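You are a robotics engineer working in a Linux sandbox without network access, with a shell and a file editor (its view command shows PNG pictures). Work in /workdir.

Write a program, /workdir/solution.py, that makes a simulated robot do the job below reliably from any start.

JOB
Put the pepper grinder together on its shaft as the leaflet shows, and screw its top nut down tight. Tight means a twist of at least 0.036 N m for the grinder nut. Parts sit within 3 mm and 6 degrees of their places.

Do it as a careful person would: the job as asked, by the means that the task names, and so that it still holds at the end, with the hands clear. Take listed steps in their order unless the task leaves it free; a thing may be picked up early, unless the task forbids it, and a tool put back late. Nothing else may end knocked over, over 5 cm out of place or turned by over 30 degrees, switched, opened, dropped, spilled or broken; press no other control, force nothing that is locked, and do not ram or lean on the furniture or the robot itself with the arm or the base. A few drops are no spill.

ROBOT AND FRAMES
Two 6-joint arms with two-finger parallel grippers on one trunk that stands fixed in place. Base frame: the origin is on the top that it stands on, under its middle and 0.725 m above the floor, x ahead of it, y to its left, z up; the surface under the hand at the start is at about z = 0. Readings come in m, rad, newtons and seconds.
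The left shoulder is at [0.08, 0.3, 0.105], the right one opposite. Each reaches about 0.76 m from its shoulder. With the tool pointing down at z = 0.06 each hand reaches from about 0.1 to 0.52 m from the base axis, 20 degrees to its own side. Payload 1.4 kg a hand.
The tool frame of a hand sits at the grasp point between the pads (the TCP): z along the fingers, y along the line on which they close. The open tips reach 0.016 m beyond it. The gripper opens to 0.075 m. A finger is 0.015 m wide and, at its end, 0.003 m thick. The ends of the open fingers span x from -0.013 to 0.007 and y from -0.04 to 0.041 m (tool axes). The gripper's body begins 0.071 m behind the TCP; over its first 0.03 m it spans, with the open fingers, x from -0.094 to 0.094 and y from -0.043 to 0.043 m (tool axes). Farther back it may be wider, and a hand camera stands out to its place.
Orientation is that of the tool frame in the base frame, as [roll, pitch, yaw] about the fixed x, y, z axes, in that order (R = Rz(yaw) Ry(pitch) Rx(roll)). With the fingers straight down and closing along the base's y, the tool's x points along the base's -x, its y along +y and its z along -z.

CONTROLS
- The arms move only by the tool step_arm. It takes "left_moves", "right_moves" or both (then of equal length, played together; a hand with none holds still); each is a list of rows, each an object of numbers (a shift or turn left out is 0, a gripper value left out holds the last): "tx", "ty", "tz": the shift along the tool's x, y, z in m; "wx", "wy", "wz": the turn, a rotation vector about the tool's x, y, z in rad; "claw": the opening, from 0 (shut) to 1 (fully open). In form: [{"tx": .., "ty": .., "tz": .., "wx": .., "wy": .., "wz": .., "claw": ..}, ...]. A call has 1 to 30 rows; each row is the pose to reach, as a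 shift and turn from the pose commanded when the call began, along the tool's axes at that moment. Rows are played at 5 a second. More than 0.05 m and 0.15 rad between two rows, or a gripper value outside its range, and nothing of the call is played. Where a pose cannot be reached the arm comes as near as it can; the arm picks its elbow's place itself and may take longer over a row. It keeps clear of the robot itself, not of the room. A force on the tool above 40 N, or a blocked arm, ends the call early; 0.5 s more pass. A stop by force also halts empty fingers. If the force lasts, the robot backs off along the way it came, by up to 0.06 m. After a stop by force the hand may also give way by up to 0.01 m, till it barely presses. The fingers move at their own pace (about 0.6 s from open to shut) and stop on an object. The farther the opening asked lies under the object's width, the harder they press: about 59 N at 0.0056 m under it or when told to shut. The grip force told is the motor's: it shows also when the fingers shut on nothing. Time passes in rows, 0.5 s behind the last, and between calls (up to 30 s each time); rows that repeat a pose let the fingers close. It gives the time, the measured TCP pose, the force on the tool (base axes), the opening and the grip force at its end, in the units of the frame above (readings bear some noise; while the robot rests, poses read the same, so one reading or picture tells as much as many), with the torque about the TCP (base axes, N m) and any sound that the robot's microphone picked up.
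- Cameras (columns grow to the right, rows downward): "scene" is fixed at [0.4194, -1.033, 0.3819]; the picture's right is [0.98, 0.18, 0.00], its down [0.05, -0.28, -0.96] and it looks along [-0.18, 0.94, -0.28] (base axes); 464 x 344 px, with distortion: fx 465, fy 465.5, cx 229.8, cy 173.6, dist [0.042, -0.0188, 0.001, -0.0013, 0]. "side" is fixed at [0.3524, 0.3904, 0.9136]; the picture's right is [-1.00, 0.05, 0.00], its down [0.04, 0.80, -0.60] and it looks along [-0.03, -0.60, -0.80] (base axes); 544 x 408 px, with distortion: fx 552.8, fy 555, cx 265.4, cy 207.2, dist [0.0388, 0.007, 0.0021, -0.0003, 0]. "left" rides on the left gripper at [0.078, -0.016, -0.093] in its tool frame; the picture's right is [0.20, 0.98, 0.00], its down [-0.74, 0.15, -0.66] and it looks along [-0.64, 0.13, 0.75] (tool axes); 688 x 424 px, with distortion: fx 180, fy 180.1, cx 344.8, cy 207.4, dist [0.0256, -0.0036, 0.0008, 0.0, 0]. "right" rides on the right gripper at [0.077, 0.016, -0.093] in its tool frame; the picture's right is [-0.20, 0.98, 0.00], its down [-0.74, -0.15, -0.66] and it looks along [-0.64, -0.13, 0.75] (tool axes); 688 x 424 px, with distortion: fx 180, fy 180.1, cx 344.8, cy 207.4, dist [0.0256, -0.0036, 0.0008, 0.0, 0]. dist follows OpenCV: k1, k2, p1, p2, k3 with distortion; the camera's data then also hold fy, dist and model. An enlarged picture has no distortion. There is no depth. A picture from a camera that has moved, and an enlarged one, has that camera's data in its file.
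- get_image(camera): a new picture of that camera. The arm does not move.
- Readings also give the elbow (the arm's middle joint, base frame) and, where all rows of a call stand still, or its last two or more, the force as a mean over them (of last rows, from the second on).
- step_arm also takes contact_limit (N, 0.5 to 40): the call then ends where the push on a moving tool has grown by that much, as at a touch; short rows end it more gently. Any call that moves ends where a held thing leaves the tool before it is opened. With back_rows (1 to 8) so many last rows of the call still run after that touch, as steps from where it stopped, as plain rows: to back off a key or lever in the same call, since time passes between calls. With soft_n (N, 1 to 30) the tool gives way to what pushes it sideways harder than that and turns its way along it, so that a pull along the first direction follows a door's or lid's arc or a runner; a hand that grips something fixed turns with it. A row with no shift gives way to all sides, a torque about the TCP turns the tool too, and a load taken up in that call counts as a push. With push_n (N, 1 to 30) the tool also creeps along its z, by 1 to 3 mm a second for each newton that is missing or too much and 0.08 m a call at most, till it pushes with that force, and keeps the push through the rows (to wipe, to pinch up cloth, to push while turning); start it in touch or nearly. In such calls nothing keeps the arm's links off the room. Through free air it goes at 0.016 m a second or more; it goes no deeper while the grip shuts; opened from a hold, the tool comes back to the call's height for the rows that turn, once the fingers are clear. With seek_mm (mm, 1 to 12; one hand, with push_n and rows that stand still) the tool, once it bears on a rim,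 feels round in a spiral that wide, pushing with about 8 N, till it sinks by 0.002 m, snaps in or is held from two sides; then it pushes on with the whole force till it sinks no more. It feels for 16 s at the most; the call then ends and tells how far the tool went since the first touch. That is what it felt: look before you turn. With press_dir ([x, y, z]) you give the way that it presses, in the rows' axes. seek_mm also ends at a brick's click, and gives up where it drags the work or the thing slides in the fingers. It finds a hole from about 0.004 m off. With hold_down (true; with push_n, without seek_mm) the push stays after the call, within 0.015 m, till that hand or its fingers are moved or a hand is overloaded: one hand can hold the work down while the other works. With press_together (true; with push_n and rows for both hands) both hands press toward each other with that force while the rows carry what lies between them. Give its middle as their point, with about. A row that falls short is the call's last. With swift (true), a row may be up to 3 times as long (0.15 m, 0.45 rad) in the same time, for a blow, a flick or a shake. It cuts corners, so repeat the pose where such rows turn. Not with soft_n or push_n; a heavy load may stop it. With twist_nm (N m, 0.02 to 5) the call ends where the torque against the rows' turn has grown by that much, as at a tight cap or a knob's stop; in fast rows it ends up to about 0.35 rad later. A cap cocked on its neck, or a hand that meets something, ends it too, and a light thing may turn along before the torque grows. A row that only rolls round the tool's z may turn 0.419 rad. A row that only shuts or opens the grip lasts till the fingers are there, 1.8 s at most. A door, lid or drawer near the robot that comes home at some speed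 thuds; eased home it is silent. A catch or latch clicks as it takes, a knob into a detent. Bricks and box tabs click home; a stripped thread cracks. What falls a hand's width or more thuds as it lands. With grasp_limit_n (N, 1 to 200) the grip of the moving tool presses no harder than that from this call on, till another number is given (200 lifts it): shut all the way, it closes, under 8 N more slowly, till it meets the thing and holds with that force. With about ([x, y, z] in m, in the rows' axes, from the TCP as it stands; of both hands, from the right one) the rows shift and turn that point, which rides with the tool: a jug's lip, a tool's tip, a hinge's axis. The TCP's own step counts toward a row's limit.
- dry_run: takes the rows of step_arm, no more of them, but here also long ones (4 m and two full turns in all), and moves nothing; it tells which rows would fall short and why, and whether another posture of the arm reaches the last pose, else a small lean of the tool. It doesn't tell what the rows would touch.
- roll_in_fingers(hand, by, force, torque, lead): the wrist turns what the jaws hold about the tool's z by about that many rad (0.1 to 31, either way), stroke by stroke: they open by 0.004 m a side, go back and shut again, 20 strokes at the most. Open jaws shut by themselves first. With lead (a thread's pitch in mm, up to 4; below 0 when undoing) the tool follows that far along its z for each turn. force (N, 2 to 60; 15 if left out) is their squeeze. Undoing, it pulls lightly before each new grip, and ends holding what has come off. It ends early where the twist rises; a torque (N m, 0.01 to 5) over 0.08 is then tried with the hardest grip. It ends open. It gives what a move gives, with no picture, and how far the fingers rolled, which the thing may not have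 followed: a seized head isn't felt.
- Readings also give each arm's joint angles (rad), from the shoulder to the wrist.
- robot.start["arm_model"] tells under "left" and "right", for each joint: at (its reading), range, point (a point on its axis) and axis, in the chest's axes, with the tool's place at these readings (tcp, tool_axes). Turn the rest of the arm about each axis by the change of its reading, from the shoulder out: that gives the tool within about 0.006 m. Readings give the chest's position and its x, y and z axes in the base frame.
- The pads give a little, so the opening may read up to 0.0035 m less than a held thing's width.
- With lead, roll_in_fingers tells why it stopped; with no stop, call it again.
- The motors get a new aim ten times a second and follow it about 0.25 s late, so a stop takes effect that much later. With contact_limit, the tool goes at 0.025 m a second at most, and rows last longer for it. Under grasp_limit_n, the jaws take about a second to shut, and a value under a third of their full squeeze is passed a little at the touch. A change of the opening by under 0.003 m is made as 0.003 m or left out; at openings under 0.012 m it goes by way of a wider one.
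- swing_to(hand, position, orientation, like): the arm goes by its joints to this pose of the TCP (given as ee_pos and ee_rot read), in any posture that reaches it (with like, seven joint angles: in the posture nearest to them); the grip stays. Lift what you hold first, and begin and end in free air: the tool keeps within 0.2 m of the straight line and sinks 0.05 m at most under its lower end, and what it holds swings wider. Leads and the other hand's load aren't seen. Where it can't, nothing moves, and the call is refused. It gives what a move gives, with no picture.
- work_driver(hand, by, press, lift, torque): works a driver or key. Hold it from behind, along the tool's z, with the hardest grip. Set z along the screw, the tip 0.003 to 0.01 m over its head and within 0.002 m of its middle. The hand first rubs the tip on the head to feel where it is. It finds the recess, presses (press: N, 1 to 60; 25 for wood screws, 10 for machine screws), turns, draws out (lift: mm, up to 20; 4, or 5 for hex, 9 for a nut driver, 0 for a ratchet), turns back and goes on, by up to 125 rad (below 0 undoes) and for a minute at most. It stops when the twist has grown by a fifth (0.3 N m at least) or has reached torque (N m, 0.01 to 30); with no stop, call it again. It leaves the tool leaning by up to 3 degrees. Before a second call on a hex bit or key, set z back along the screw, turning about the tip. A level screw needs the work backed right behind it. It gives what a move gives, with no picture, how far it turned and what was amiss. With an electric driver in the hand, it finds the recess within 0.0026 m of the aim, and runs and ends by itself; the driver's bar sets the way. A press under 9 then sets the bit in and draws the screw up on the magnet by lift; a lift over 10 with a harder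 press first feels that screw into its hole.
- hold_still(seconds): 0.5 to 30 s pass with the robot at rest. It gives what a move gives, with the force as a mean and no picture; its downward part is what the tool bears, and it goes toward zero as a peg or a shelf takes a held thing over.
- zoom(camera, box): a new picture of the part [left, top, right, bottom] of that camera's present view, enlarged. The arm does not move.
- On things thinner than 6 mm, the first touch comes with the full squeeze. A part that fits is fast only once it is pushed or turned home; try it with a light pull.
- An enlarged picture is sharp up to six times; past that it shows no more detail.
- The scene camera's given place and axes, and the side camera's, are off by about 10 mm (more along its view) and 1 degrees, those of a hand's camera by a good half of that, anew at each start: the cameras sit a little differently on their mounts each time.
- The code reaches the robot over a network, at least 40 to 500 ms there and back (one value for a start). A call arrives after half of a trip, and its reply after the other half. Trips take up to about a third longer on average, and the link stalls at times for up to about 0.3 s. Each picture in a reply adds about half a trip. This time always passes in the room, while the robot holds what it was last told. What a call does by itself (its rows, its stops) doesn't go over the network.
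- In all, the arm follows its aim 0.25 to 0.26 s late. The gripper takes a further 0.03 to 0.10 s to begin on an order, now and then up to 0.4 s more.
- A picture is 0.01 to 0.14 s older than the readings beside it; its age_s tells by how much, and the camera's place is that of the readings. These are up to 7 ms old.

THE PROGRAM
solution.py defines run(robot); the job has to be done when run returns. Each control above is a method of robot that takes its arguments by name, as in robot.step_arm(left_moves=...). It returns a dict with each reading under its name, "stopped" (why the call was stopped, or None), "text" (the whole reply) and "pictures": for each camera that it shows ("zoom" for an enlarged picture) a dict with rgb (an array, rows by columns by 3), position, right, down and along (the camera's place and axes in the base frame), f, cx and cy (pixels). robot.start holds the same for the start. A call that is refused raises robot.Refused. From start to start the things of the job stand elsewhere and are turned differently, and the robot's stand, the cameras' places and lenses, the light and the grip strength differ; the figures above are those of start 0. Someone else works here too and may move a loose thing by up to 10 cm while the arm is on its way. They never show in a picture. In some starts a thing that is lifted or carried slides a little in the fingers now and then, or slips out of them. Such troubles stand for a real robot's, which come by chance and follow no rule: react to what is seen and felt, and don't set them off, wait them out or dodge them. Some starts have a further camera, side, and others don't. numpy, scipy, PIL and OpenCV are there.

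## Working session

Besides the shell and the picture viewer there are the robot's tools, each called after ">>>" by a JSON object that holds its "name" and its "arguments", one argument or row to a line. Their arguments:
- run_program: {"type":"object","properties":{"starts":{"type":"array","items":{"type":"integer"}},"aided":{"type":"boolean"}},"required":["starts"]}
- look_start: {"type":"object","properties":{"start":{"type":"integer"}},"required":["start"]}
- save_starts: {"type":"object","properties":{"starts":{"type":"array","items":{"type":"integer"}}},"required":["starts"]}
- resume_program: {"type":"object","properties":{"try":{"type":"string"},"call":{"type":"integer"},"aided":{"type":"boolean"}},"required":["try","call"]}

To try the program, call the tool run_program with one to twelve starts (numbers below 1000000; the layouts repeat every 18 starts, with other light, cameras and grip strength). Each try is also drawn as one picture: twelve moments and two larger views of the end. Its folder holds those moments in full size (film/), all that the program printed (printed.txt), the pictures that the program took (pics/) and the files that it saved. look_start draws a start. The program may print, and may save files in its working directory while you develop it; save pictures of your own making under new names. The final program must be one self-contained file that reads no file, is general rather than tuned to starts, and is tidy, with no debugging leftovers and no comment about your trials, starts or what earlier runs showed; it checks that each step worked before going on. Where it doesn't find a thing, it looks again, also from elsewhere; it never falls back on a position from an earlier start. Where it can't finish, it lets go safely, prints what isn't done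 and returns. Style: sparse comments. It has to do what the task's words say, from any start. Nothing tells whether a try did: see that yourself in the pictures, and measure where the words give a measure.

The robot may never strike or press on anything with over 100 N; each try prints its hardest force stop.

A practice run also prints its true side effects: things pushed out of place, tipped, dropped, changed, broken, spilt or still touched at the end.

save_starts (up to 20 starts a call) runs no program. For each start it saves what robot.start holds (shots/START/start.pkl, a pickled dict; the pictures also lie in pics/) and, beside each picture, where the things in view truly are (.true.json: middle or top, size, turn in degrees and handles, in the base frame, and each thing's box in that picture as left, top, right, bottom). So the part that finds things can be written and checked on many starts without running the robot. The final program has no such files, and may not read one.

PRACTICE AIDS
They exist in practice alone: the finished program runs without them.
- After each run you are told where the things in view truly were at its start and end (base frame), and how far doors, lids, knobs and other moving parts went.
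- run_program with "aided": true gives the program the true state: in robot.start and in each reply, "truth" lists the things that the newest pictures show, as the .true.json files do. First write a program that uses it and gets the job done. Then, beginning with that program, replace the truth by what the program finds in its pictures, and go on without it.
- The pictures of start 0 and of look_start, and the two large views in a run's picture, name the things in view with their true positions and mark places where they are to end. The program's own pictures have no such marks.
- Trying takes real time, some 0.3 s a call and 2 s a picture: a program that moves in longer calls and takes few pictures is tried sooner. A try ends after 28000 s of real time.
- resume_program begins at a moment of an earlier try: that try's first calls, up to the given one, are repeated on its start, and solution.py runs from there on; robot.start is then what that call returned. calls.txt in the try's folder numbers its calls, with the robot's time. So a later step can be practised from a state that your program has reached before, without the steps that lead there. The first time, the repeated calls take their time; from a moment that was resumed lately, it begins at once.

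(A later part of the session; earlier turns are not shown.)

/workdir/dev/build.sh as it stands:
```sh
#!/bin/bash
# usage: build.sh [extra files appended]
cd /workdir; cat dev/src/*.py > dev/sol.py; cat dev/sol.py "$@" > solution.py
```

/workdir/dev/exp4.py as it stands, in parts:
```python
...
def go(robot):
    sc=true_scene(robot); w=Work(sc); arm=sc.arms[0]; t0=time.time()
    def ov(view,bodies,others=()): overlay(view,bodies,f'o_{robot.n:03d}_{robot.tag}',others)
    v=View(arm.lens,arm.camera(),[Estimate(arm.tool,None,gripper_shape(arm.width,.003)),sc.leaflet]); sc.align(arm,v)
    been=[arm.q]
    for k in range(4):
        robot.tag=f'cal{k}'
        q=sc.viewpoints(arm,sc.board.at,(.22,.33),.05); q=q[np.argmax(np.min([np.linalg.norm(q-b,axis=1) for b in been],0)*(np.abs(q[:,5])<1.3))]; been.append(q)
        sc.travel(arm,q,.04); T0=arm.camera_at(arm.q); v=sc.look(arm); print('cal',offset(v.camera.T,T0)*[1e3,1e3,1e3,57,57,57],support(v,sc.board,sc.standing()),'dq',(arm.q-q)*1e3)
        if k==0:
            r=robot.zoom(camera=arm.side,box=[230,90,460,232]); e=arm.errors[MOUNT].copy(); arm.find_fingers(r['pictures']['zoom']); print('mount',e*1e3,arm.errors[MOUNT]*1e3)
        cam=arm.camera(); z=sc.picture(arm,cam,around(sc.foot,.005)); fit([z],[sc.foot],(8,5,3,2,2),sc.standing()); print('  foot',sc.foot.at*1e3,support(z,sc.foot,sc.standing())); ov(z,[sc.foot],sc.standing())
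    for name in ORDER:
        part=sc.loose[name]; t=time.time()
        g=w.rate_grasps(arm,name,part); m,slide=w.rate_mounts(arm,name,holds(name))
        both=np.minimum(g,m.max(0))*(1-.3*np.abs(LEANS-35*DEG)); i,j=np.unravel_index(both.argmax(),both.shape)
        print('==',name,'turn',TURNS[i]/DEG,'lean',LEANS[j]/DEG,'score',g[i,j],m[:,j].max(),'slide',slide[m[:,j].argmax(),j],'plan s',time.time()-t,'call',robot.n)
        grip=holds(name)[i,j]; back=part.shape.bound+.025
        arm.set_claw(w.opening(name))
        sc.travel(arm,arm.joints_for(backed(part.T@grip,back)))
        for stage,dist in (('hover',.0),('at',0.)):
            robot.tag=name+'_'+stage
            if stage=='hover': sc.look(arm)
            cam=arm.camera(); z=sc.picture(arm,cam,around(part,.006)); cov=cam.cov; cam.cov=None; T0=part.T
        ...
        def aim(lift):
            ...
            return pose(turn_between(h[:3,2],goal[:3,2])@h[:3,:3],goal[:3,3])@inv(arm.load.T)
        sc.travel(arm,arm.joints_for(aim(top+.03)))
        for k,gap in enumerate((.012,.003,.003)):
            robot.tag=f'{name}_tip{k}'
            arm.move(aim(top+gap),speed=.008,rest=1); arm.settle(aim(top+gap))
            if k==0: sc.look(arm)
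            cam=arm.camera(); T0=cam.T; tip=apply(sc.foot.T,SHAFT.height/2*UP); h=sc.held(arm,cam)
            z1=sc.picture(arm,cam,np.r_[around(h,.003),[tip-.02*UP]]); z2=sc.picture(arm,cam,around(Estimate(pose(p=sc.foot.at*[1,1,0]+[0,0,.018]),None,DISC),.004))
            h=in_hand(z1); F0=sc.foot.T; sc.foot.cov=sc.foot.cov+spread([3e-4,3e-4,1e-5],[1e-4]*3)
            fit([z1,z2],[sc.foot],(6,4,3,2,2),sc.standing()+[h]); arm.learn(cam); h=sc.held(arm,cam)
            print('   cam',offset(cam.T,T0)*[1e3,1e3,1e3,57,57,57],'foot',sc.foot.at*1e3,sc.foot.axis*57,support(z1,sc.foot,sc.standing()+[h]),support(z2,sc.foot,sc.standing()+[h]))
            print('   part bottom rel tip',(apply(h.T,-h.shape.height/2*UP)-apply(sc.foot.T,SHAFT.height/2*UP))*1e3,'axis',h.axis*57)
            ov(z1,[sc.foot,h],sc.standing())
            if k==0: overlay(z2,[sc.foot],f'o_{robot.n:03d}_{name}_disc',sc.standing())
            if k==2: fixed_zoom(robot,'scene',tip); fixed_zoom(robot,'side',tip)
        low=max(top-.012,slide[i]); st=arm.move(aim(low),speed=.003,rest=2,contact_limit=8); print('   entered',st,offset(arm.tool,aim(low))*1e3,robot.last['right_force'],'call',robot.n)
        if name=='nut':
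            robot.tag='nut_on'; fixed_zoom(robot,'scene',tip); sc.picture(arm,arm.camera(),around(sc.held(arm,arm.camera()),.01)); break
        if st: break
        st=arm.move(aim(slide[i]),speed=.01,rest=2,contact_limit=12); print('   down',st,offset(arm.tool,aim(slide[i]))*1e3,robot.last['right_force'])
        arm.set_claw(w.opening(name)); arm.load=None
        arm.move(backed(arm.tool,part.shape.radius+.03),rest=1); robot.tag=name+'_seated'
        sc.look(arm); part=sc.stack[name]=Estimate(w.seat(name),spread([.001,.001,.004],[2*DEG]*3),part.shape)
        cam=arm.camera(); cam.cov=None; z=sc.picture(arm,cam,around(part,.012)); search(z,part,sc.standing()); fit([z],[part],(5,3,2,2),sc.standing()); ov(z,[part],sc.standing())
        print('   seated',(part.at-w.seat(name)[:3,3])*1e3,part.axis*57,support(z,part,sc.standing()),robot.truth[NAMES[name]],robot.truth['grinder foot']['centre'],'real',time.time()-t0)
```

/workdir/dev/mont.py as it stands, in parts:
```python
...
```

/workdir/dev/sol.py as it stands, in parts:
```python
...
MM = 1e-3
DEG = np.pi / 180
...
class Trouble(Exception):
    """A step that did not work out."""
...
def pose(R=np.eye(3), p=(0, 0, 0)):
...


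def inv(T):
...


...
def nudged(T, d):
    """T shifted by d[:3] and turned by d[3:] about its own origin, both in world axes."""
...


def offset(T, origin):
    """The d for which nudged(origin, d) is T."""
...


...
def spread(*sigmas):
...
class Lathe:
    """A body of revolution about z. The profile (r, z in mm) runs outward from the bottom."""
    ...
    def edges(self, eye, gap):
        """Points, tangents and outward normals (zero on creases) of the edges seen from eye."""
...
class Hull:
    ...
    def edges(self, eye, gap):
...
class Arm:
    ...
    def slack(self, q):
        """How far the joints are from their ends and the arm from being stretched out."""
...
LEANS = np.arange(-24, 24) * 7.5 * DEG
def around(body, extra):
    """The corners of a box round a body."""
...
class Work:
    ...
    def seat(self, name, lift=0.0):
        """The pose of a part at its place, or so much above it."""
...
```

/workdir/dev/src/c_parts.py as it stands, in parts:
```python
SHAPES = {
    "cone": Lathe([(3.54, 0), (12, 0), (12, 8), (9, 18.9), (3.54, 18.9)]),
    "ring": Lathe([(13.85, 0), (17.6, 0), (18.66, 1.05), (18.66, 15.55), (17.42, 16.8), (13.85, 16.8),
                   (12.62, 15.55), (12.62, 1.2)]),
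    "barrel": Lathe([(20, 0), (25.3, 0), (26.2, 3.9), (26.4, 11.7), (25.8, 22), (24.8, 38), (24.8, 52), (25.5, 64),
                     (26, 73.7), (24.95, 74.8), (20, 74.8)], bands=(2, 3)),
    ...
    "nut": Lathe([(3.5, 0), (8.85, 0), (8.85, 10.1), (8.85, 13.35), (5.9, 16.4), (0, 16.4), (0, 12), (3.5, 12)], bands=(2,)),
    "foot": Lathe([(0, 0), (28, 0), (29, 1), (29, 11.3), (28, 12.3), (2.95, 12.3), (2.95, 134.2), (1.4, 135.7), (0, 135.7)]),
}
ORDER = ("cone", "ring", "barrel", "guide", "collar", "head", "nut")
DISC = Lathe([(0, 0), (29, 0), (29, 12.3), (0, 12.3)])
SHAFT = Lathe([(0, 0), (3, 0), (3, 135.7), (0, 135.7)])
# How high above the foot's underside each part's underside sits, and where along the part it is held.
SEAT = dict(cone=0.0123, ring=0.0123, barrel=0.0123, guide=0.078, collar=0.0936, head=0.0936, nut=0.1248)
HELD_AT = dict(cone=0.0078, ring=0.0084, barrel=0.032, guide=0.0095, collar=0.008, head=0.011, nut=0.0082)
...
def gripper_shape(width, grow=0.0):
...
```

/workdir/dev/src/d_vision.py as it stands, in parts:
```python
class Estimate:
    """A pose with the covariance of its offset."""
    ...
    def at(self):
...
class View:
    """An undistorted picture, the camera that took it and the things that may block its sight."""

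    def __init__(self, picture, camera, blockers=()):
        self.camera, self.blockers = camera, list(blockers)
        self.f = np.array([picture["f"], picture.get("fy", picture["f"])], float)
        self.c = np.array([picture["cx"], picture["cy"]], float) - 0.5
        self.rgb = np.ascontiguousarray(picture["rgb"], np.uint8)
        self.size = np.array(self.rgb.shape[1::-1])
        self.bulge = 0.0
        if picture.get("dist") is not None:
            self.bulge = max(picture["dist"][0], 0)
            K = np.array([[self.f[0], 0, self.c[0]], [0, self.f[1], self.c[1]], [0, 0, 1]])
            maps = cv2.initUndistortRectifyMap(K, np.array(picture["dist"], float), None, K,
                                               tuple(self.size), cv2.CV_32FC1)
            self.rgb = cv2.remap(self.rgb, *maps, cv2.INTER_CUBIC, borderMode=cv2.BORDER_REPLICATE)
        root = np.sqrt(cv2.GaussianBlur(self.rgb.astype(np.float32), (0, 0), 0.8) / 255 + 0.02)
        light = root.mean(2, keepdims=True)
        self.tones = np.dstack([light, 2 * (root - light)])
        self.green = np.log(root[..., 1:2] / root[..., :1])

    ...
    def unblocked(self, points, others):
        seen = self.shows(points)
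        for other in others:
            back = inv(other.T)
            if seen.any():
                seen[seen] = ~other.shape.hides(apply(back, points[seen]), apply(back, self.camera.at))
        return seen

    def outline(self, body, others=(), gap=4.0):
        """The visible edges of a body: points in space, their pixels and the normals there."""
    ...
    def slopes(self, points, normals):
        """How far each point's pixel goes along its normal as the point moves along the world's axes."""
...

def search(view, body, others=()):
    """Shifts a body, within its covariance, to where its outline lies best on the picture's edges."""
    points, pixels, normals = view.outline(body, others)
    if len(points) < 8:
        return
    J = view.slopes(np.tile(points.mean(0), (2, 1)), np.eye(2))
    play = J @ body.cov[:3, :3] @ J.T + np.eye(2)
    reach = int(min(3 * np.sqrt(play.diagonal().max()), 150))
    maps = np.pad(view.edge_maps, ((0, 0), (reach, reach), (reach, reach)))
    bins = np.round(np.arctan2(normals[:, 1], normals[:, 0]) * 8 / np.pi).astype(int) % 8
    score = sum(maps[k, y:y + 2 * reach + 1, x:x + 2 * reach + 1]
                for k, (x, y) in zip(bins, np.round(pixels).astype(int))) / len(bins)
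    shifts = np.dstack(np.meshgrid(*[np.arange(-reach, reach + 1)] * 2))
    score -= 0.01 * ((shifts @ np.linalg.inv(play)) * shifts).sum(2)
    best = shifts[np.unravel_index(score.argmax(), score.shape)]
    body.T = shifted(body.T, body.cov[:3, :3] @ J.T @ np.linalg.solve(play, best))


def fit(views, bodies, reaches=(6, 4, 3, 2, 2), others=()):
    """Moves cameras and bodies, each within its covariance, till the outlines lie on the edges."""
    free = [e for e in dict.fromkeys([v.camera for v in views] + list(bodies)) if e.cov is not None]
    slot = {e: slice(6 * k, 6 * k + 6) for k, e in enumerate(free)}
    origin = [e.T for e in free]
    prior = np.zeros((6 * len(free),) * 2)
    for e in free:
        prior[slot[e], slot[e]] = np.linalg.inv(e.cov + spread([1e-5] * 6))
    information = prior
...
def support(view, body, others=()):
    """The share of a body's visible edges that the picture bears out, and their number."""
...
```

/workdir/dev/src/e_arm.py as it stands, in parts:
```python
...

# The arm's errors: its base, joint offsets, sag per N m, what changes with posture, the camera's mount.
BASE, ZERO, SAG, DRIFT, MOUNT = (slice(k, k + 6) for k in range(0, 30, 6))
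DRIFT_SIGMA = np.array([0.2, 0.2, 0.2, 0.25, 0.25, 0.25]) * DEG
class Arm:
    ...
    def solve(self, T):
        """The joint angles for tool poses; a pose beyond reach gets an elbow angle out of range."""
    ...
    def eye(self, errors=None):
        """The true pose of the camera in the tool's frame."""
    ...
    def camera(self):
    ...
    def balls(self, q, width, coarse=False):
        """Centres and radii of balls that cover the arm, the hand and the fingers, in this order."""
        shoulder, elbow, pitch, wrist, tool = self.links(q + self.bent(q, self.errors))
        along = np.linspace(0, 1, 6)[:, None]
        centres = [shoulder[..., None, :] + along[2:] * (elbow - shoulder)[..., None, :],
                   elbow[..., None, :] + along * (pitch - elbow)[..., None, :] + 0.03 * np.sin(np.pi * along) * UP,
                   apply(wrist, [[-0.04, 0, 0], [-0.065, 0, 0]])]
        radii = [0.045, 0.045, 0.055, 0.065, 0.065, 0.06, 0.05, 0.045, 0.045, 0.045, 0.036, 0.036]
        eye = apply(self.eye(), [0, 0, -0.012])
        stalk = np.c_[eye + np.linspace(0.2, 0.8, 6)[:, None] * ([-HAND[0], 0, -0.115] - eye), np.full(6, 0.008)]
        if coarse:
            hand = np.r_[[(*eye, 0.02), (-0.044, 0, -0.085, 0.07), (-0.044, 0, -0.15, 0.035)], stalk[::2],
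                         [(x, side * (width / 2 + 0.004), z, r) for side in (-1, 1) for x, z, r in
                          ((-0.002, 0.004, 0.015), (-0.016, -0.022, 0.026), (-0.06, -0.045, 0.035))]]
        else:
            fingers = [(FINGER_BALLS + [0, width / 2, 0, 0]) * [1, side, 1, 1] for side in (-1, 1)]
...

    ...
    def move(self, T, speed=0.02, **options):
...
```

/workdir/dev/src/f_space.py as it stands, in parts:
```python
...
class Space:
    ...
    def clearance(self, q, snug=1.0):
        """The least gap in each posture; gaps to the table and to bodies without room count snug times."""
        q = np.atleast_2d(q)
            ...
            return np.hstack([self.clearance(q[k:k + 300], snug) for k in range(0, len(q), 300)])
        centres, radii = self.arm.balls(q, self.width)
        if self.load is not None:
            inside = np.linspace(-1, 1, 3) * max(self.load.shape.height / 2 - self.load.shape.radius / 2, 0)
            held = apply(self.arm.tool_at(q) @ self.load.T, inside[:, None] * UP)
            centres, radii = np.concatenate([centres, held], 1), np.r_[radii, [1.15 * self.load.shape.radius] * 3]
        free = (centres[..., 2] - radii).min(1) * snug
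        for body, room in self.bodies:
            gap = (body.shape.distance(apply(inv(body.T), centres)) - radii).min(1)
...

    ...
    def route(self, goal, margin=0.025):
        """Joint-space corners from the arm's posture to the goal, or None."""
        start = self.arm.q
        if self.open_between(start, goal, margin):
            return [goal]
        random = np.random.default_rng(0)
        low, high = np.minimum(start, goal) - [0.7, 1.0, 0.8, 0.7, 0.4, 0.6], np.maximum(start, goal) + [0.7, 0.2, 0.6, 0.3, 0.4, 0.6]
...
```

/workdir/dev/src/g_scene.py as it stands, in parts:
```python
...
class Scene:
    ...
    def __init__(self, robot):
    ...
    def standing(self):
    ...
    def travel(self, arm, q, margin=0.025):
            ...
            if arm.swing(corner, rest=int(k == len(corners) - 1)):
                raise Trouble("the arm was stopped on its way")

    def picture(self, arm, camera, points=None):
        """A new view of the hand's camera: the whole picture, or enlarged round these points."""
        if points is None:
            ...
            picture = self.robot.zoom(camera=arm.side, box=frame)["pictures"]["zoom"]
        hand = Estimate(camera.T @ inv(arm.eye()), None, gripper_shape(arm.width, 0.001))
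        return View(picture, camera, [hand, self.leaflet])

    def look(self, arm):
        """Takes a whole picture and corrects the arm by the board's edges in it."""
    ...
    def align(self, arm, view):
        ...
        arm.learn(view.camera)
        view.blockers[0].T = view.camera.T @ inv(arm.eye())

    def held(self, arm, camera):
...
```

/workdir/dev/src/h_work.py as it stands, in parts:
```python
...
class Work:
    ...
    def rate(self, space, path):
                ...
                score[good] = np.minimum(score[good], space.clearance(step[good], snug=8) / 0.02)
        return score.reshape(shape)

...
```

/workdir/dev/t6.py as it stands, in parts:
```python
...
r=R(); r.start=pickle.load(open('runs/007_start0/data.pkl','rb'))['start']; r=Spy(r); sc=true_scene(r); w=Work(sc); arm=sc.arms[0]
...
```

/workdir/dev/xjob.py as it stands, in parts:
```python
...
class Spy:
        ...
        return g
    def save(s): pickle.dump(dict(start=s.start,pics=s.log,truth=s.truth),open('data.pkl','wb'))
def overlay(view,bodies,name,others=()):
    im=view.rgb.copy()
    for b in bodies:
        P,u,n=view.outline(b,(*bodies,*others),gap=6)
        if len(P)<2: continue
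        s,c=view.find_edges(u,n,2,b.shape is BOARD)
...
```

```bash
cd /workdir; head -45 runs/009_start0/printed.txt; cd runs/009_start0; ls; python ../../dev/mont.py ../../dev/m.png 4 480 o_*cone* f_*cone*
```

```text
cal [ 0.53 -1.63 -4.36 -0.65 -0.88 -0.12] (0.7796597103304757, 160) dq [-55.11 108.1  -84.74  22.73 -41.27  11.79]
mount [ 1.92 -0.13  3.29  0.11  0.42 -2.49] [ 2.03 -0.13  2.66 -0.18  0.03 -2.49]
  foot [ 333.58 -163.85   79.82] (0.5531568415293607, 430)
cal [-0.26  0.28 -0.33 -0.01 -0.06 -0.02] (0.782627563978641, 160) dq [1174.54 -434.33   92.76 -160.74 1260.3  1656.4 ]
  foot [ 333.66 -163.86   79.8 ] (0.5418927553432602, 434)
cal [-0.11  1.03 -0.97 -0.1  -0.19  0.07] (0.8394717436750189, 190) dq [  5.86   7.77  -1.15  -4.21  32.81 -12.27]
  foot [ 333.48 -163.63   79.75] (0.6433679145183154, 280)
cal [-0.96  0.27 -0.11 -0.64  0.28 -0.32] (0.8100779682688668, 160) dq [ 3.55  6.45 -5.34 -3.92  2.13 17.77]
  foot [ 333.21 -163.42   79.81] (0.7426365979827423, 426)
== cone turn 14.999999999999998 lean 52.5 score 1.0 1.0 slide 0.0 plan s 0.2959558963775635 call 14
   hover [ 370.93 -394.12   21.1 ] moved [-0.07 -2.12 -0.9 ] (0.6538945356073176, 257) truth [0.371, -0.392, 0.022]
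     off [ 0.15  0.38 -1.    2.17 -2.82  6.29]
     off [-0.05 -0.15  0.27 -0.88 -1.39  1.19]
   at [ 370.54 -393.29   21.01] moved [-0.39  0.83 -0.09] (0.6122505774778008, 206) truth [0.371, -0.392, 0.022]
     off [-0.88  0.21  0.01  0.82  1.06  3.46]
     off [ 0.32  0.84 -0.52 -3.52 -4.04  1.12]
   width 0.0231 15.9
   in hand cone_lift d [-0.06  0.65  0.16] axis [ 0.2  -0.2  -0.26] (0.6280781011448051, 177) sd [0.17 0.03 0.04 0.15 0.28 1.99]
   mount 3 1.0 0.0
   in hand cone_tip0 d [ 0.18 -0.3  -0.11] axis [-0.17 -0.25  0.22] (0.44591818175191605, 159) sd [0.16 0.24 0.05 0.31 0.32 1.99]
   cam [-0.74 -0.03 -0.47 -0.   -0.1  -0.05] foot [ 333.43 -163.32   79.86] [-0.   -0.13 57.  ] (0.1595084277583226, 117) (0.3464389306774452, 215)
   part bottom rel tip [-1.45 -1.32  9.49] axis [ 0.29 -0.02 57.  ]
   in hand cone_tip1 d [ 0.04 -0.02 -0.13] axis [ 0.05  0.27 -0.07] (0.4583059055194536, 176) sd [0.14 0.2  0.05 0.27 0.29 1.99]
   cam [-0.41 -0.1  -0.18  0.    0.07  0.  ] foot [ 333.67 -163.27   79.86] [-0.01 -0.13 57.  ] (0.16188891768965322, 132) (0.2737387214591489, 235)
   part bottom rel tip [-0.66 -0.37  2.58] axis [-0.1   0.01 57.  ]
   in hand cone_tip2 d [ 0.01  0.01 -0.  ] axis [-0.04  0.02  0.05] (0.44425141263081597, 176) sd [0.15 0.22 0.05 0.29 0.3  1.99]
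   cam [-0.28  0.14 -0.19 -0.    0.05  0.01] foot [ 333.92 -163.45   79.89] [-0.01 -0.13 57.  ] (0.1886137256113527, 135) (0.2837161996911837, 232)
   part bottom rel tip [-0.24  0.25  2.43] axis [ 0.05 -0.19 57.  ]
   entered None [  4.94   4.73   9.79  26.4  -37.07  11.19] [-0.8, -0.9, 5.2] call 54
   down None [-3.61 -0.24  0.43 13.24 -5.58  5.7 ] [-1.5, -0.4, 7.8]
   seated [-0.63  3.64  1.7 ] [-0.08  0.32 57.  ] (0.418231305147044, 211) {'name': 'grinding cone', 'centre': [0.336, -0.159, 0.036], 'size': [0.024, 0.024, 0.019], 'yaw': 160.0, 'tilt': 0, 'foot_top_z': [0.026, 0.045]} [0.32, -0.168, 0.08] real 91.30274796485901
== ring turn 75.0 lean 52.5 score 1.0 1.0 slide 0.0 plan s 0.2842438220977783 call 59
   hover [ 518.45 -273.72   20.25] moved [ 0.45 -1.72 -0.75] (0.7679201972893575, 683) truth [0.518, -0.272, 0.021]
     off [ 0.54  3.4   1.62  1.81 -4.1  -1.75]
     off [-0.33 -0.39  0.79  1.08  2.9  -0.45]
   at [ 518.05 -275.21   20.18] moved [-0.39 -1.48 -0.08] (0.7501497850579438, 494) truth [0.518, -0.272, 0.021]
     off [-0.12  0.23 -0.71  1.75  5.21 -1.24]
     off [ 0.29 -0.38 -0.24  3.36  2.35  0.73]
   width 0.0366 16.0
   in hand ring_lift d [-0.09  0.42 -0.04] axis [ 0.1   0.24 -0.13] (0.7351038952997859, 452) sd [0.07 0.12 0.04 0.14 0.09 1.99]
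   mount 23 1.0 0.0
   in hand ring_tip0 d [-0.06 -0.1   0.07] axis [ 0.03 -0.06 -0.05] (0.7211296299850293, 405) sd [0.09 0.11 0.04 0.13 0.11 1.99]
   cam [-0.53  0.02 -0.45  0.01 -0.05 -0.01] foot [ 334.29 -163.49   79.95] [-0.   -0.13 57.  ] (0.08488824371317837, 115) (0.03731507456417438, 187)
   part bottom rel tip [-1.15 -0.49 10.99] axis [ 0.33  0.02 57.  ]
   in hand ring_tip1 d [ 0.02  0.01 -0.02] axis [-0.    0.05  0.  ] (0.7296300264288433, 453) sd [0.08 0.1  0.03 0.12 0.11 1.99]
calls.txt
data.pkl
f_052_cone_tip2_scene.png
f_053_cone_tip2_side.png
f_101_ring_tip2_scene.png
f_102_ring_tip2_side.png
film
film.png
o_005_cal0.png
o_008_cal1.png
o_011_cal2.png
o_014_cal3.png
o_019_cone_hover.png
o_024_cone_at.png
o_032_cone_lift.png
o_042_cone_disc.png
o_042_cone_tip0.png
o_046_cone_tip1.png
o_051_cone_tip2.png
o_059_cone_seated.png
o_064_ring_hover.png
o_070_ring_at.png
o_078_ring_lift.png
o_088_ring_disc.png
o_088_ring_tip0.png
o_094_ring_tip1.png
o_100_ring_tip2.png
pics
printed.txt
solution.py
```

View /workdir/dev/m.png

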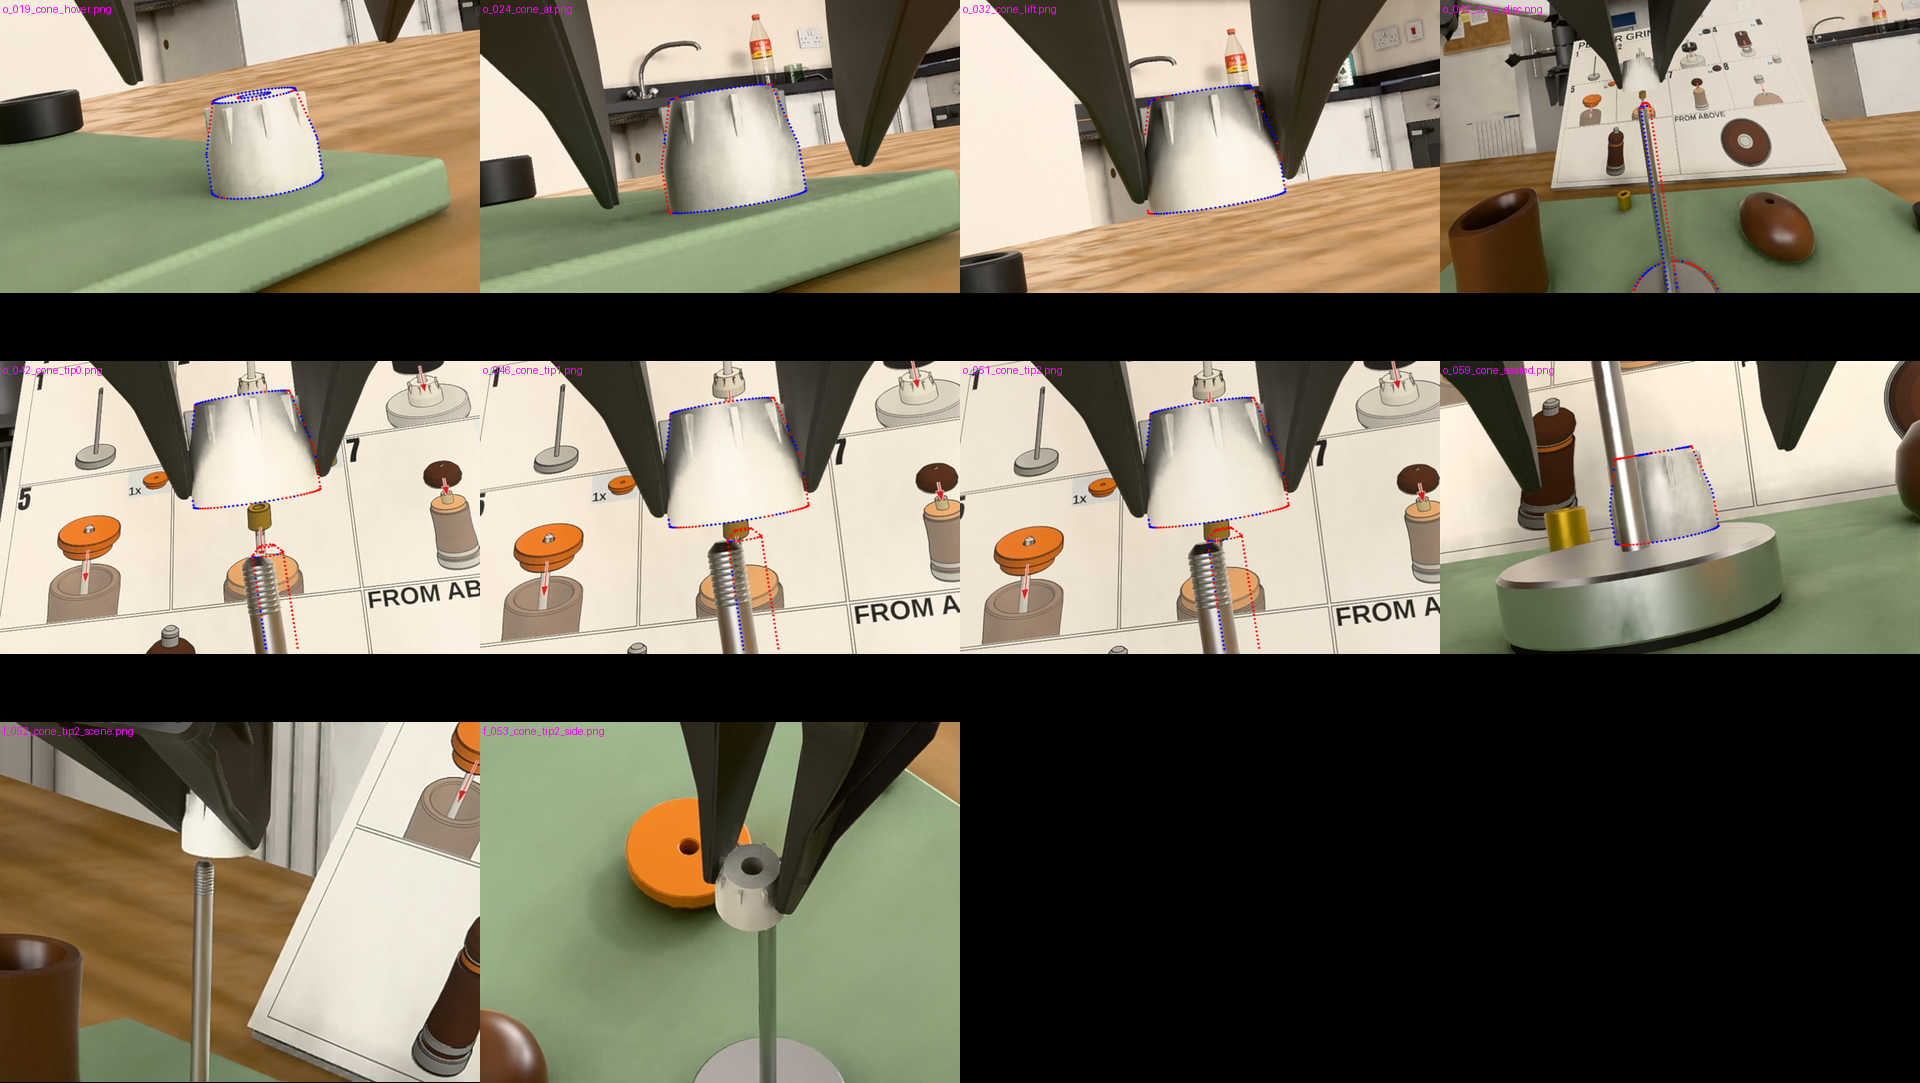

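View /workdir/runs/009_start0/film.png

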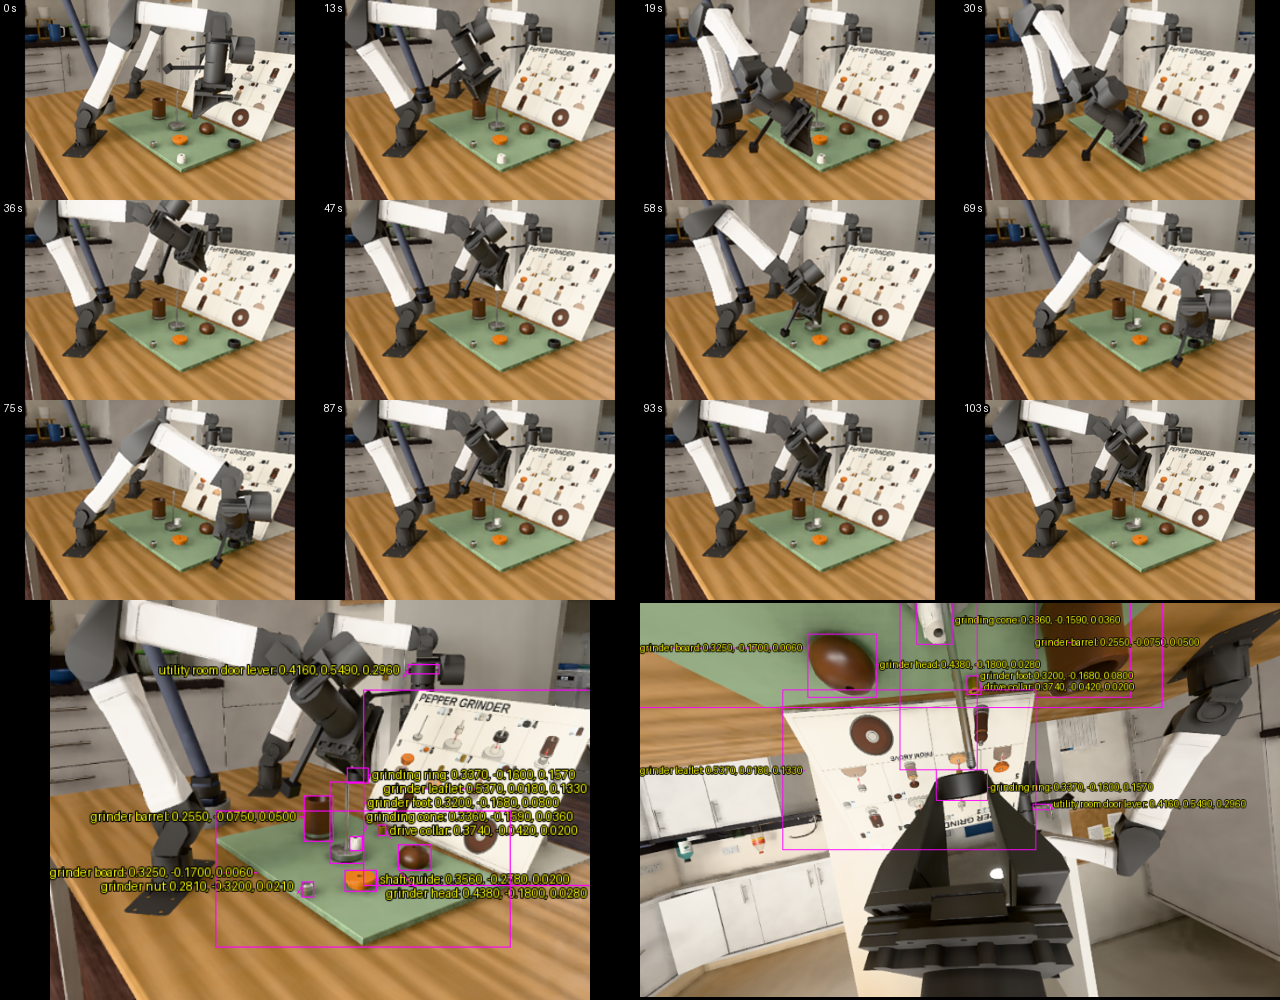

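```bash
cd /workdir; python - <<'EOF'
p='dev/src/d_vision.py'; s=open(p).read()
a=s.index('def search('); b=s.index('def fit(')
s=s[:a]+'''def search(view, body, others=()):
    """Shifts body and camera, within their covariances, till the outline lies best on the picture's edges."""
    points, pixels, normals = view.outline(body, others)
    if len(points) < 8:
        return
    middle = points.mean(0)
    slope = view.slopes(np.tile(middle, (2, 1)), np.eye(2))
    free = [(e, sign * np.c_[slope, np.cross(middle - e.at, slope)])
            for e, sign in ((body, 1), (view.camera, -1)) if e.cov is not None]
    play = sum(J @ e.cov @ J.T for e, J in free) + 9 * np.eye(2)
    reach = int(min(3.5 * np.sqrt(play.diagonal().max()), 150))
    maps = np.pad(view.edge_maps, ((0, 0), (reach, reach), (reach, reach)))
    bins = np.round(np.arctan2(normals[:, 1], normals[:, 0]) * 8 / np.pi).astype(int) % 8
    score = sum(maps[k, y:y + 2 * reach + 1, x:x + 2 * reach + 1]
                for k, (x, y) in zip(bins, np.round(pixels).astype(int))) / len(bins)
    shifts = np.dstack(np.meshgrid(*[np.arange(-reach, reach + 1)] * 2))
    score -= 0.008 * ((shifts @ np.linalg.inv(play)) * shifts).sum(2)
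    best = shifts[np.unravel_index(score.argmax(), score.shape)]
    for e, J in free:
        e.T = nudged(e.T, e.cov @ J.T @ np.linalg.solve(play, best))


'''+s[b:]
s=s.replace('''    def __init__(self, picture, camera, blockers=()):
        self.camera, self.blockers = camera, list(blockers)
''','''    def __init__(self, picture, camera, blockers=(), riders=()):
        self.camera, self.blockers, self.riders = camera, list(blockers), list(riders)
''')
s=s.replace('''    """An undistorted picture, the camera that took it and the things that may block its sight."""''','''    """An undistorted picture, its camera and what may block its sight; riders are given in the camera's frame."""''')
s=s.replace('''        for other in others:
            back = inv(other.T)
''','''        for other in [*others, *(Estimate(self.camera.T @ r.T, None, r.shape) for r in self.riders)]:
            back = inv(other.T)
''')
open(p,'w').write(s)

p='dev/src/g_scene.py'; s=open(p).read()
s=s.replace('''        hand = Estimate(camera.T @ inv(arm.eye()), None, gripper_shape(arm.width, 0.001))
        return View(picture, camera, [hand, self.leaflet])
''','''        return self.view(arm, camera, picture)

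    def view(self, arm, camera, picture):
        return View(picture, camera, [self.leaflet], [Estimate(inv(arm.eye()), None, gripper_shape(arm.width, 0.0006))])
''')
s=s.replace('''        view.blockers[0].T = view.camera.T @ inv(arm.eye())
''','')
s=s.replace('''                raise Trouble("the arm was stopped on its way")
''','''                raise Trouble("the arm was stopped on its way")
            if np.abs(arm.q - corner).max() > 0.1:
                raise Trouble("the arm fell short on its way")
''')
open(p,'w').write(s)

p='dev/src/f_space.py'; s=open(p).read()
s=s.replace('''        free = (centres[..., 2] - radii).min(1) * snug
''','''        own = np.linalg.norm(centres[:, :ROOT_BALLS, None] - centres[:, None, ARM_BALLS::4], axis=3)
        free = (own - radii[:ROOT_BALLS, None] - radii[ARM_BALLS::4]).min((1, 2)) - 0.02
        centres, radii = centres[:, 2:], radii[2:]
        free = np.minimum(free, (centres[..., 2] - radii).min(1) * snug)
''')
s=s.replace("        centres, radii = self.arm.balls(q, self.width)\n        if","        centres, radii = self.arm.balls(q, self.width)\n        if")
s=s.replace("centres, radii = np.concatenate([centres, held], 1), np.r_[radii, [1.15 * self.load.shape.radius] * 3]","centres, radii = np.concatenate([centres, held], 1), np.r_[radii, [1.15 * self.load.shape.radius] * 3]")
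s=s.replace("        centres, radii = centres[:, 2:], radii[2:]\n        free = np.minimum(free, (centres[..., 2]","        centres, radii = centres[:, 2:], radii[2:]\n        free = np.minimum(free, (centres[..., 2]")
open(p,'w').write(s)

p='dev/src/e_arm.py'; s=open(p).read()
s=s.replace('''        centres = [shoulder[..., None, :] + along[2:] * (elbow - shoulder)[..., None, :],''','''        centres = [self.foot + np.array([[0.35], [1]]) * (shoulder - self.foot)[..., None, :],
                   shoulder[..., None, :] + along[1:5] * (elbow - shoulder)[..., None, :],''')
s=s.replace("radii = [0.045, 0.045, 0.055, 0.065, 0.065, 0.06, 0.05, 0.045, 0.045, 0.045, 0.036, 0.036]","radii = [0.05, 0.05, 0.045, 0.045, 0.045, 0.055, 0.065, 0.06, 0.05, 0.045, 0.045, 0.045, 0.036, 0.036]")
s=s.replace("\n# The arm's errors","ROOT_BALLS, ARM_BALLS = 5, 14\n\n# The arm's errors")
open(p,'w').write(s)

p='dev/src/c_parts.py'; s=open(p).read()
s=s.replace('''    "foot": Lathe([(0, 0), (28, 0), (29, 1), (29, 11.3), (28, 12.3), (2.95, 12.3), (2.95, 134.2), (1.4, 135.7), (0, 135.7)]),''','''    "foot": Lathe([(0, 0), (28, 0), (28, 2), (29, 2), (29, 13), (28, 14), (2.95, 14), (2.95, 134.5), (1.4, 136), (0, 136)]),''')
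s=s.replace("DISC = Lathe([(0, 0), (29, 0), (29, 12.3), (0, 12.3)])","DISC = Lathe([(0, 0), (29, 0), (29, 14), (0, 14)])").replace("(3, 135.7), (0, 135.7)","(3, 136), (0, 136)")
s=s.replace("SEAT = dict(cone=0.0123, ring=0.0123, barrel=0.0123, guide=0.078, collar=0.0936, head=0.0936, nut=0.1248)","SEAT = dict(cone=0.014, ring=0.014, barrel=0.014, guide=0.0797, collar=0.0953, head=0.0953, nut=0.1265)")
open(p,'w').write(s)

p='dev/xjob.py'; s=open(p).read()
s=s.replace("def overlay(view,bodies,name,others=()):\n","FITS=[]\ndef overlay(view,bodies,name,others=()):\n    nm=lambda b:[k for k,v in SHAPES.items() if v is b.shape]\n    FITS.append(dict(name=name,rgb=view.rgb,f=view.f,c=view.c,cam=view.camera.T,riders=view.riders,bodies=[(nm(b),b.T) for b in bodies],others=[(nm(b),b.T) for b in others]))\n")
s=s.replace("truth=s.truth),open('data.pkl','wb'))","truth=s.truth,fits=[{**f,'riders':[(r.T,r.shape.pieces[1].corners[:,1].min()*2) for r in f['riders']]} for f in FITS]),open('data.pkl','wb'))")
open(p,'w').write(s)

p='dev/exp4.py'; s=open(p).read()
s=s.replace("v=View(arm.lens,arm.camera(),[Estimate(arm.tool,None,gripper_shape(arm.width,.003)),sc.leaflet]); sc.align(arm,v)","sc.align(arm,sc.view(arm,arm.camera(),arm.lens))")
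s=s.replace("for k in range(4):","for k in range(5):")
s=s.replace("*(1-.3*np.abs(LEANS-35*DEG));","*(1-.3*np.abs(LEANS-35*DEG))*(LEANS<46*DEG);")
s=s.replace("fit([z1,z2],[sc.foot],(6,4,3,2,2),sc.standing()+[h]);","cam.cov=cam.cov*4; search(z2,sc.foot,sc.standing()+[h]); fit([z2],[sc.foot],(4,3),sc.standing()+[h]); sc.foot.cov=FC; cam.cov=arm.camera().cov; search(z1,sc.foot,sc.standing()+[sc.held(arm,cam)]); fit([z1,z2],[sc.foot],(8,6,4,3,2,2),sc.standing()+[sc.held(arm,cam)]);")
s=s.replace("sc.foot.cov=sc.foot.cov+spread([3e-4,3e-4,1e-5],[1e-4]*3)","FC=sc.foot.cov=sc.foot.cov+spread([5e-4,5e-4,1e-5],[1e-4]*3)")
s=s.replace("low=max(top-.012,slide[i]); st=","""low=max(top-.005,slide[i]); st=arm.move(aim(low),speed=.002,rest=1); d=offset(arm.tool,aim(low)); print('   probe',d*1e3,robot.last['right_force'])
        if d[2]>.0035: break
        low=max(top-.012,slide[i]); st=""")
s=s.replace("if k==2: fixed_zoom","if k==2: fixed_zoom").replace("contact_limit=8","contact_limit=12")
s=s.replace("sc.look(arm); part=sc.stack[name]","sc.look(arm); cam=arm.camera(); cam.cov=None; z=sc.picture(arm,cam,around(sc.foot,.005)); sc.foot.cov=spread([.003,.003,5e-4],[1e-3]*3); tmp=sc.standing()+[Estimate(w.seat(name),None,part.shape)]; search(z,sc.foot,tmp); fit([z],[sc.foot],(5,3,2,2),tmp); ov(z,[sc.foot],tmp); print('   foot',sc.foot.at*1e3,support(z,sc.foot,tmp)); sc.foot.T=pose(p=np.r_[sc.foot.at[:2],.08]); part=sc.stack[name]")
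open(p,'w').write(s)
EOF
dev/build.sh dev/xjob.py dev/exp4.py; python dev/t6.py | head -6
```

```text
44 0.026406049728393555
cone 0.2985079288482666
[-30.  -22.5 -15.   -7.5   0.    7.5  15.   22.5  30.   37.5  45.   52.5  60.   67.5  75.   82.5]
[ 0.66  0.93  1.    1.    1.    1.    1.    1.    1.    1.    1.    1.   -0.06 -0.03 -0.39  0.  ]
[0.21 0.11 0.   0.   0.   0.   0.   0.   0.55 0.64 0.82 1.   0.73 0.   0.   0.  ]
[ 7.  0.  0.  0.  0.  0.  0.  0. 30. 24. 12.  0. 18.  0.  0.  0.]
```

>>> {"name": "run_program", "arguments": {
  "starts": [0],
  "aided": true
}}

```text
start 0: the program crashed; ended at 38 s after 24 calls; force stops 0; side effects: none; picture: runs/010_start0/film.png
truly, at the start (base frame, m): grinding cone middle [0.371, -0.392, 0.022], turned 109.0 degrees; grinding ring middle [0.518, -0.272, 0.021], turned 83.0 degrees; grinder barrel middle [0.255, -0.075, 0.05], turned 110.0 degrees; shaft guide middle [0.356, -0.278, 0.02], turned -123.0 degrees; drive collar middle [0.374, -0.042, 0.02], turned -102.0 degrees; grinder head middle [0.438, -0.18, 0.028], turned -60.0 degrees; grinder nut middle [0.281, -0.32, 0.021], turned -179.0 degrees; grinder foot middle [0.332, -0.163, 0.08], turned -45.0 degrees; grinder board middle [0.325, -0.17, 0.006], turned -45.0 degrees; utility room door lever middle [0.416, 0.549, 0.296], turned to -0.0 degrees (shut 0.0, open 40.0); grinder leaflet middle [0.537, 0.018, 0.133], turned -47.0 degrees
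truly, at the end (base frame, m): grinding cone middle [0.371, -0.392, 0.022], turned 109.0 degrees; grinding ring middle [0.518, -0.272, 0.021], turned 83.0 degrees; grinder barrel middle [0.255, -0.075, 0.05], turned 110.0 degrees; shaft guide middle [0.356, -0.278, 0.02], turned -123.0 degrees; drive collar middle [0.374, -0.042, 0.02], turned -102.0 degrees; grinder head middle [0.438, -0.18, 0.028], turned -60.0 degrees; grinder nut middle [0.281, -0.32, 0.021], turned -179.0 degrees; utility room door lever middle [0.416, 0.549, 0.296], turned to -0.0 degrees (shut 0.0, open 40.0); grinder leaflet middle [0.537, 0.018, 0.133], turned -47.0 degrees
truly, parts that move: utility room door lever turns from 0 (shut) to 40 (open) degrees: -0 at the start, -0 to -0 on the way, -0 at the end
cal [ 1.15 -1.5  -5.95 -1.35 -0.78  0.1 ] (0.8479930643192449, 136) dq [  1.96   7.46 -12.41  17.63   4.23   5.79]
mount [ 1.91 -0.14  3.39 -2.7  -0.23 -1.82] [ 2.   -0.17  2.44 -3.01 -0.99 -1.91]
  foot [ 332.4  -162.64   79.94] (0.7244536422509936, 420)
cal [-1.31  1.47  1.68 -1.   -0.34 -0.1 ] (0.7991879362840005, 136) dq [ 0.4  -7.37 -0.33  8.16 -1.02 -7.41]
  foot [ 332.54 -162.52   79.9 ] (0.7162166771396731, 406)
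cal [ 0.42 -0.86  0.56  0.   -0.23 -0.29] (0.8330853587432823, 172) dq [ -6.45   7.52 -10.9    7.02  -2.43  -0.17]
  foot [ 332.39 -162.7    79.92] (0.7461828541383936, 289)
cal [-1.15 -0.14  0.67 -0.32 -0.06 -0.15] (0.8582305639135676, 141) dq [ -9.01  -1.11   4.98  -4.3    0.54 -10.14]
  foot [ 332.19 -162.86   79.85] (0.67195887343345, 454)
cal [ 0.88  0.35 -0.46  0.1   0.05  0.04] (0.8508655067669075, 150) dq [12.06 -2.24  0.94  1.22  9.68 12.22]
  foot [ 332.25 -162.97   79.82] (0.6776414152128033, 422)
== cone turn 345.0 lean -180.0 score -6.613569991046041 0.0 slide 0.0 plan s 0.31124091148376465 call 21
Traceback (most recent call last):
  File "solution.py", line 981, in run
    try: go(robot)
         ~~^^^^^^^
  File "solution.py", line 1002, in go
    sc.travel(arm,arm.joints_for(backed(part.T@grip,back)))
    ~~~~~~~~~^^^^^^^^^^^^^^^^^^^^^^^^^^^^^^^^^^^^^^^^^^^^^^
  File "solution.py", line 825, in travel
    raise Trouble("the arm fell short on its way")
<run_path>.Trouble: the arm fell short on its way
```

```bash
cd /workdir; sed -i 's/        return score.reshape(shape)/        return np.maximum(score, 0).reshape(shape)/' dev/src/h_work.py; sed -i 's/        start = self.arm.q\n        if self.open/XX/' dev/src/f_space.py; python - <<'EOF'
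p='/workdir/dev/src/f_space.py'; s=open(p).read()
s=s.replace("        start = self.arm.q\n","        start = self.arm.q\n        if self.arm.slack(goal) < 0 or self.clearance(goal)[0] < -2 * MM:\n            return None\n")
open(p,'w').write(s)
EOF
dev/build.sh dev/xjob.py dev/exp4.py
```

```text
(no output)
```

>>> {"name": "run_program", "arguments": {
  "starts": [0],
  "aided": true
}}

```text
start 0: the program ran to its end; ended at 358 s after 345 calls; force stops 0; side effects: pepper nut is still touched; picture: runs/011_start0/film.png
truly, at the start (base frame, m): grinding cone middle [0.371, -0.392, 0.022], turned 109.0 degrees; grinding ring middle [0.518, -0.272, 0.021], turned 83.0 degrees; grinder barrel middle [0.255, -0.075, 0.05], turned 110.0 degrees; shaft guide middle [0.356, -0.278, 0.02], turned -123.0 degrees; drive collar middle [0.374, -0.042, 0.02], turned -102.0 degrees; grinder head middle [0.438, -0.18, 0.028], turned -60.0 degrees; grinder nut middle [0.281, -0.32, 0.021], turned -179.0 degrees; grinder foot middle [0.332, -0.163, 0.08], turned -45.0 degrees; grinder board middle [0.325, -0.17, 0.006], turned -45.0 degrees; utility room door lever middle [0.416, 0.549, 0.296], turned to -0.0 degrees (shut 0.0, open 40.0); grinder leaflet middle [0.537, 0.018, 0.133], turned -47.0 degrees
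truly, at the end (base frame, m): grinding cone middle [0.334, -0.162, 0.036], turned 109.0 degrees; grinding ring middle [0.333, -0.161, 0.035], turned 77.0 degrees; grinder barrel middle [0.335, -0.162, 0.064], turned 106.0 degrees; shaft guide middle [0.334, -0.161, 0.101], turned -130.0 degrees; drive collar middle [0.334, -0.16, 0.117], turned -104.0 degrees; grinder head middle [0.335, -0.16, 0.124], turned -61.0 degrees; grinder nut middle [0.335, -0.16, 0.154], turned -180.0 degrees; grinder foot middle [0.334, -0.161, 0.08], turned -45.0 degrees; grinder board middle [0.325, -0.17, 0.006], turned -45.0 degrees; grinder leaflet middle [0.537, 0.018, 0.133], turned -47.0 degrees; utility room door lever middle [0.416, 0.549, 0.296], turned to -0.0 degrees (shut 0.0, open 40.0)
truly, parts that move: utility room door lever turns from 0 (shut) to 40 (open) degrees: -0 at the start, -0 to -0 on the way, -0 at the end
42, 302)
   part bottom rel tip [ 0.78 -0.05  2.52] axis [ 0.19  0.02 57.  ]
   probe [-2.12 -0.18  0.08 -2.77  1.4   4.48] [2.2, 0.2, 1.9]
   entered None [ 0.2   0.47  0.61 -1.9  -6.05 -3.29] [0.4, -0.9, 1.8] call 292
   down None [ 2.05  0.65  1.23  1.47 -7.96 -4.73] [-0.6, -0.4, 4.0]
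   foot [ 333.35 -162.74   79.73] (0.6022502856603429, 219)
   seated [-0.14 -0.63  0.98] [-1.25 -1.21 56.97] (0.7155360519541714, 203) {'name': 'grinder head', 'centre': [0.333, -0.162, 0.124], 'size': [0.052, 0.052, 0.031], 'yaw': -61.0, 'tilt': 0, 'foot_top_z': [0.108, 0.139]} [0.333, -0.162, 0.08] real 387.44758224487305
== nut turn 45.0 lean 29.999999999999996 score 1.0 0.9769535503152642 slide 0.0 plan s 0.48357152938842773 call 298
   hover [ 280.88 -321.64   20.64] moved [-0.12 -1.64 -0.36] (0.6092759803621239, 282) truth [0.281, -0.32, 0.021]
     off [ 0.91  1.14  0.82 -5.03  1.91  1.5 ]
     off [-0.03  0.25  0.09  5.75  1.32  5.31]
   at [ 280.13 -321.76   20.59] moved [-0.75 -0.12 -0.05] (0.6780670538318277, 327) truth [0.281, -0.32, 0.021]
     off [ 0.37  0.68  0.08 -1.39  0.89 -2.57]
     off [-0.28 -0.37 -0.16  3.26  1.54  3.41]
   width 0.0172 17.9
   in hand nut_lift d [-0.34  0.24  0.2 ] axis [-0.24  0.24  0.14] (0.6378468916821174, 273) sd [0.16 0.12 0.08 0.23 0.23 1.99]
   mount 0 0.955 0.003
   in hand nut_tip0 d [1.59 0.01 2.37] axis [-1.44 -0.48  0.88] (0.7051608861258617, 275) sd [0.18 0.14 0.09 0.21 0.22 1.99]
   cam [ 0.16  0.79  0.54 -0.11 -0.06 -0.03] foot [ 333.4  -162.68   79.53] [ 0.02 -0.05 57.  ] (0.44055116315752846, 74) (0.7240668022259317, 300)
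   part bottom rel tip [-0.55 -0.77 10.02] axis [ 1.54  1.35 56.96]
   in hand nut_tip1 d [-0.02 -0.04  0.  ] axis [-0.02  0.01  0.02] (0.6947907865564775, 276) sd [0.18 0.14 0.09 0.21 0.21 1.99]
   cam [ 0.16  0.32  0.09 -0.1  -0.01  0.04] foot [ 333.57 -162.84   79.43] [ 0.02 -0.07 57.  ] (0.3646661770255733, 65) (0.7331694997775666, 298)
   part bottom rel tip [-0.01  0.58  4.11] axis [ 0.03 -0.03 57.  ]
   in hand nut_tip2 d [ 0.09  0.06 -0.09] axis [-0.06  0.05  0.04] (0.7034852199520175, 276) sd [0.18 0.14 0.09 0.2  0.21 1.99]
   cam [ 0.21  0.16  0.09 -0.09 -0.    0.02] foot [ 333.6  -162.99   79.34] [ 0.01 -0.09 57.  ] (0.37813539953910746, 48) (0.7407288620133438, 298)
   part bottom rel tip [ 0.42 -0.56  3.12] axis [ 0.29  0.26 57.  ]
   probe [ 1.44  2.13  2.55  7.34 -8.62  7.69] [-0.1, -1.6, 8.8]
   entered None [  2.24   2.13   3.67  12.01 -13.82   0.59] [-1.7, -0.1, 10.8] call 343
```

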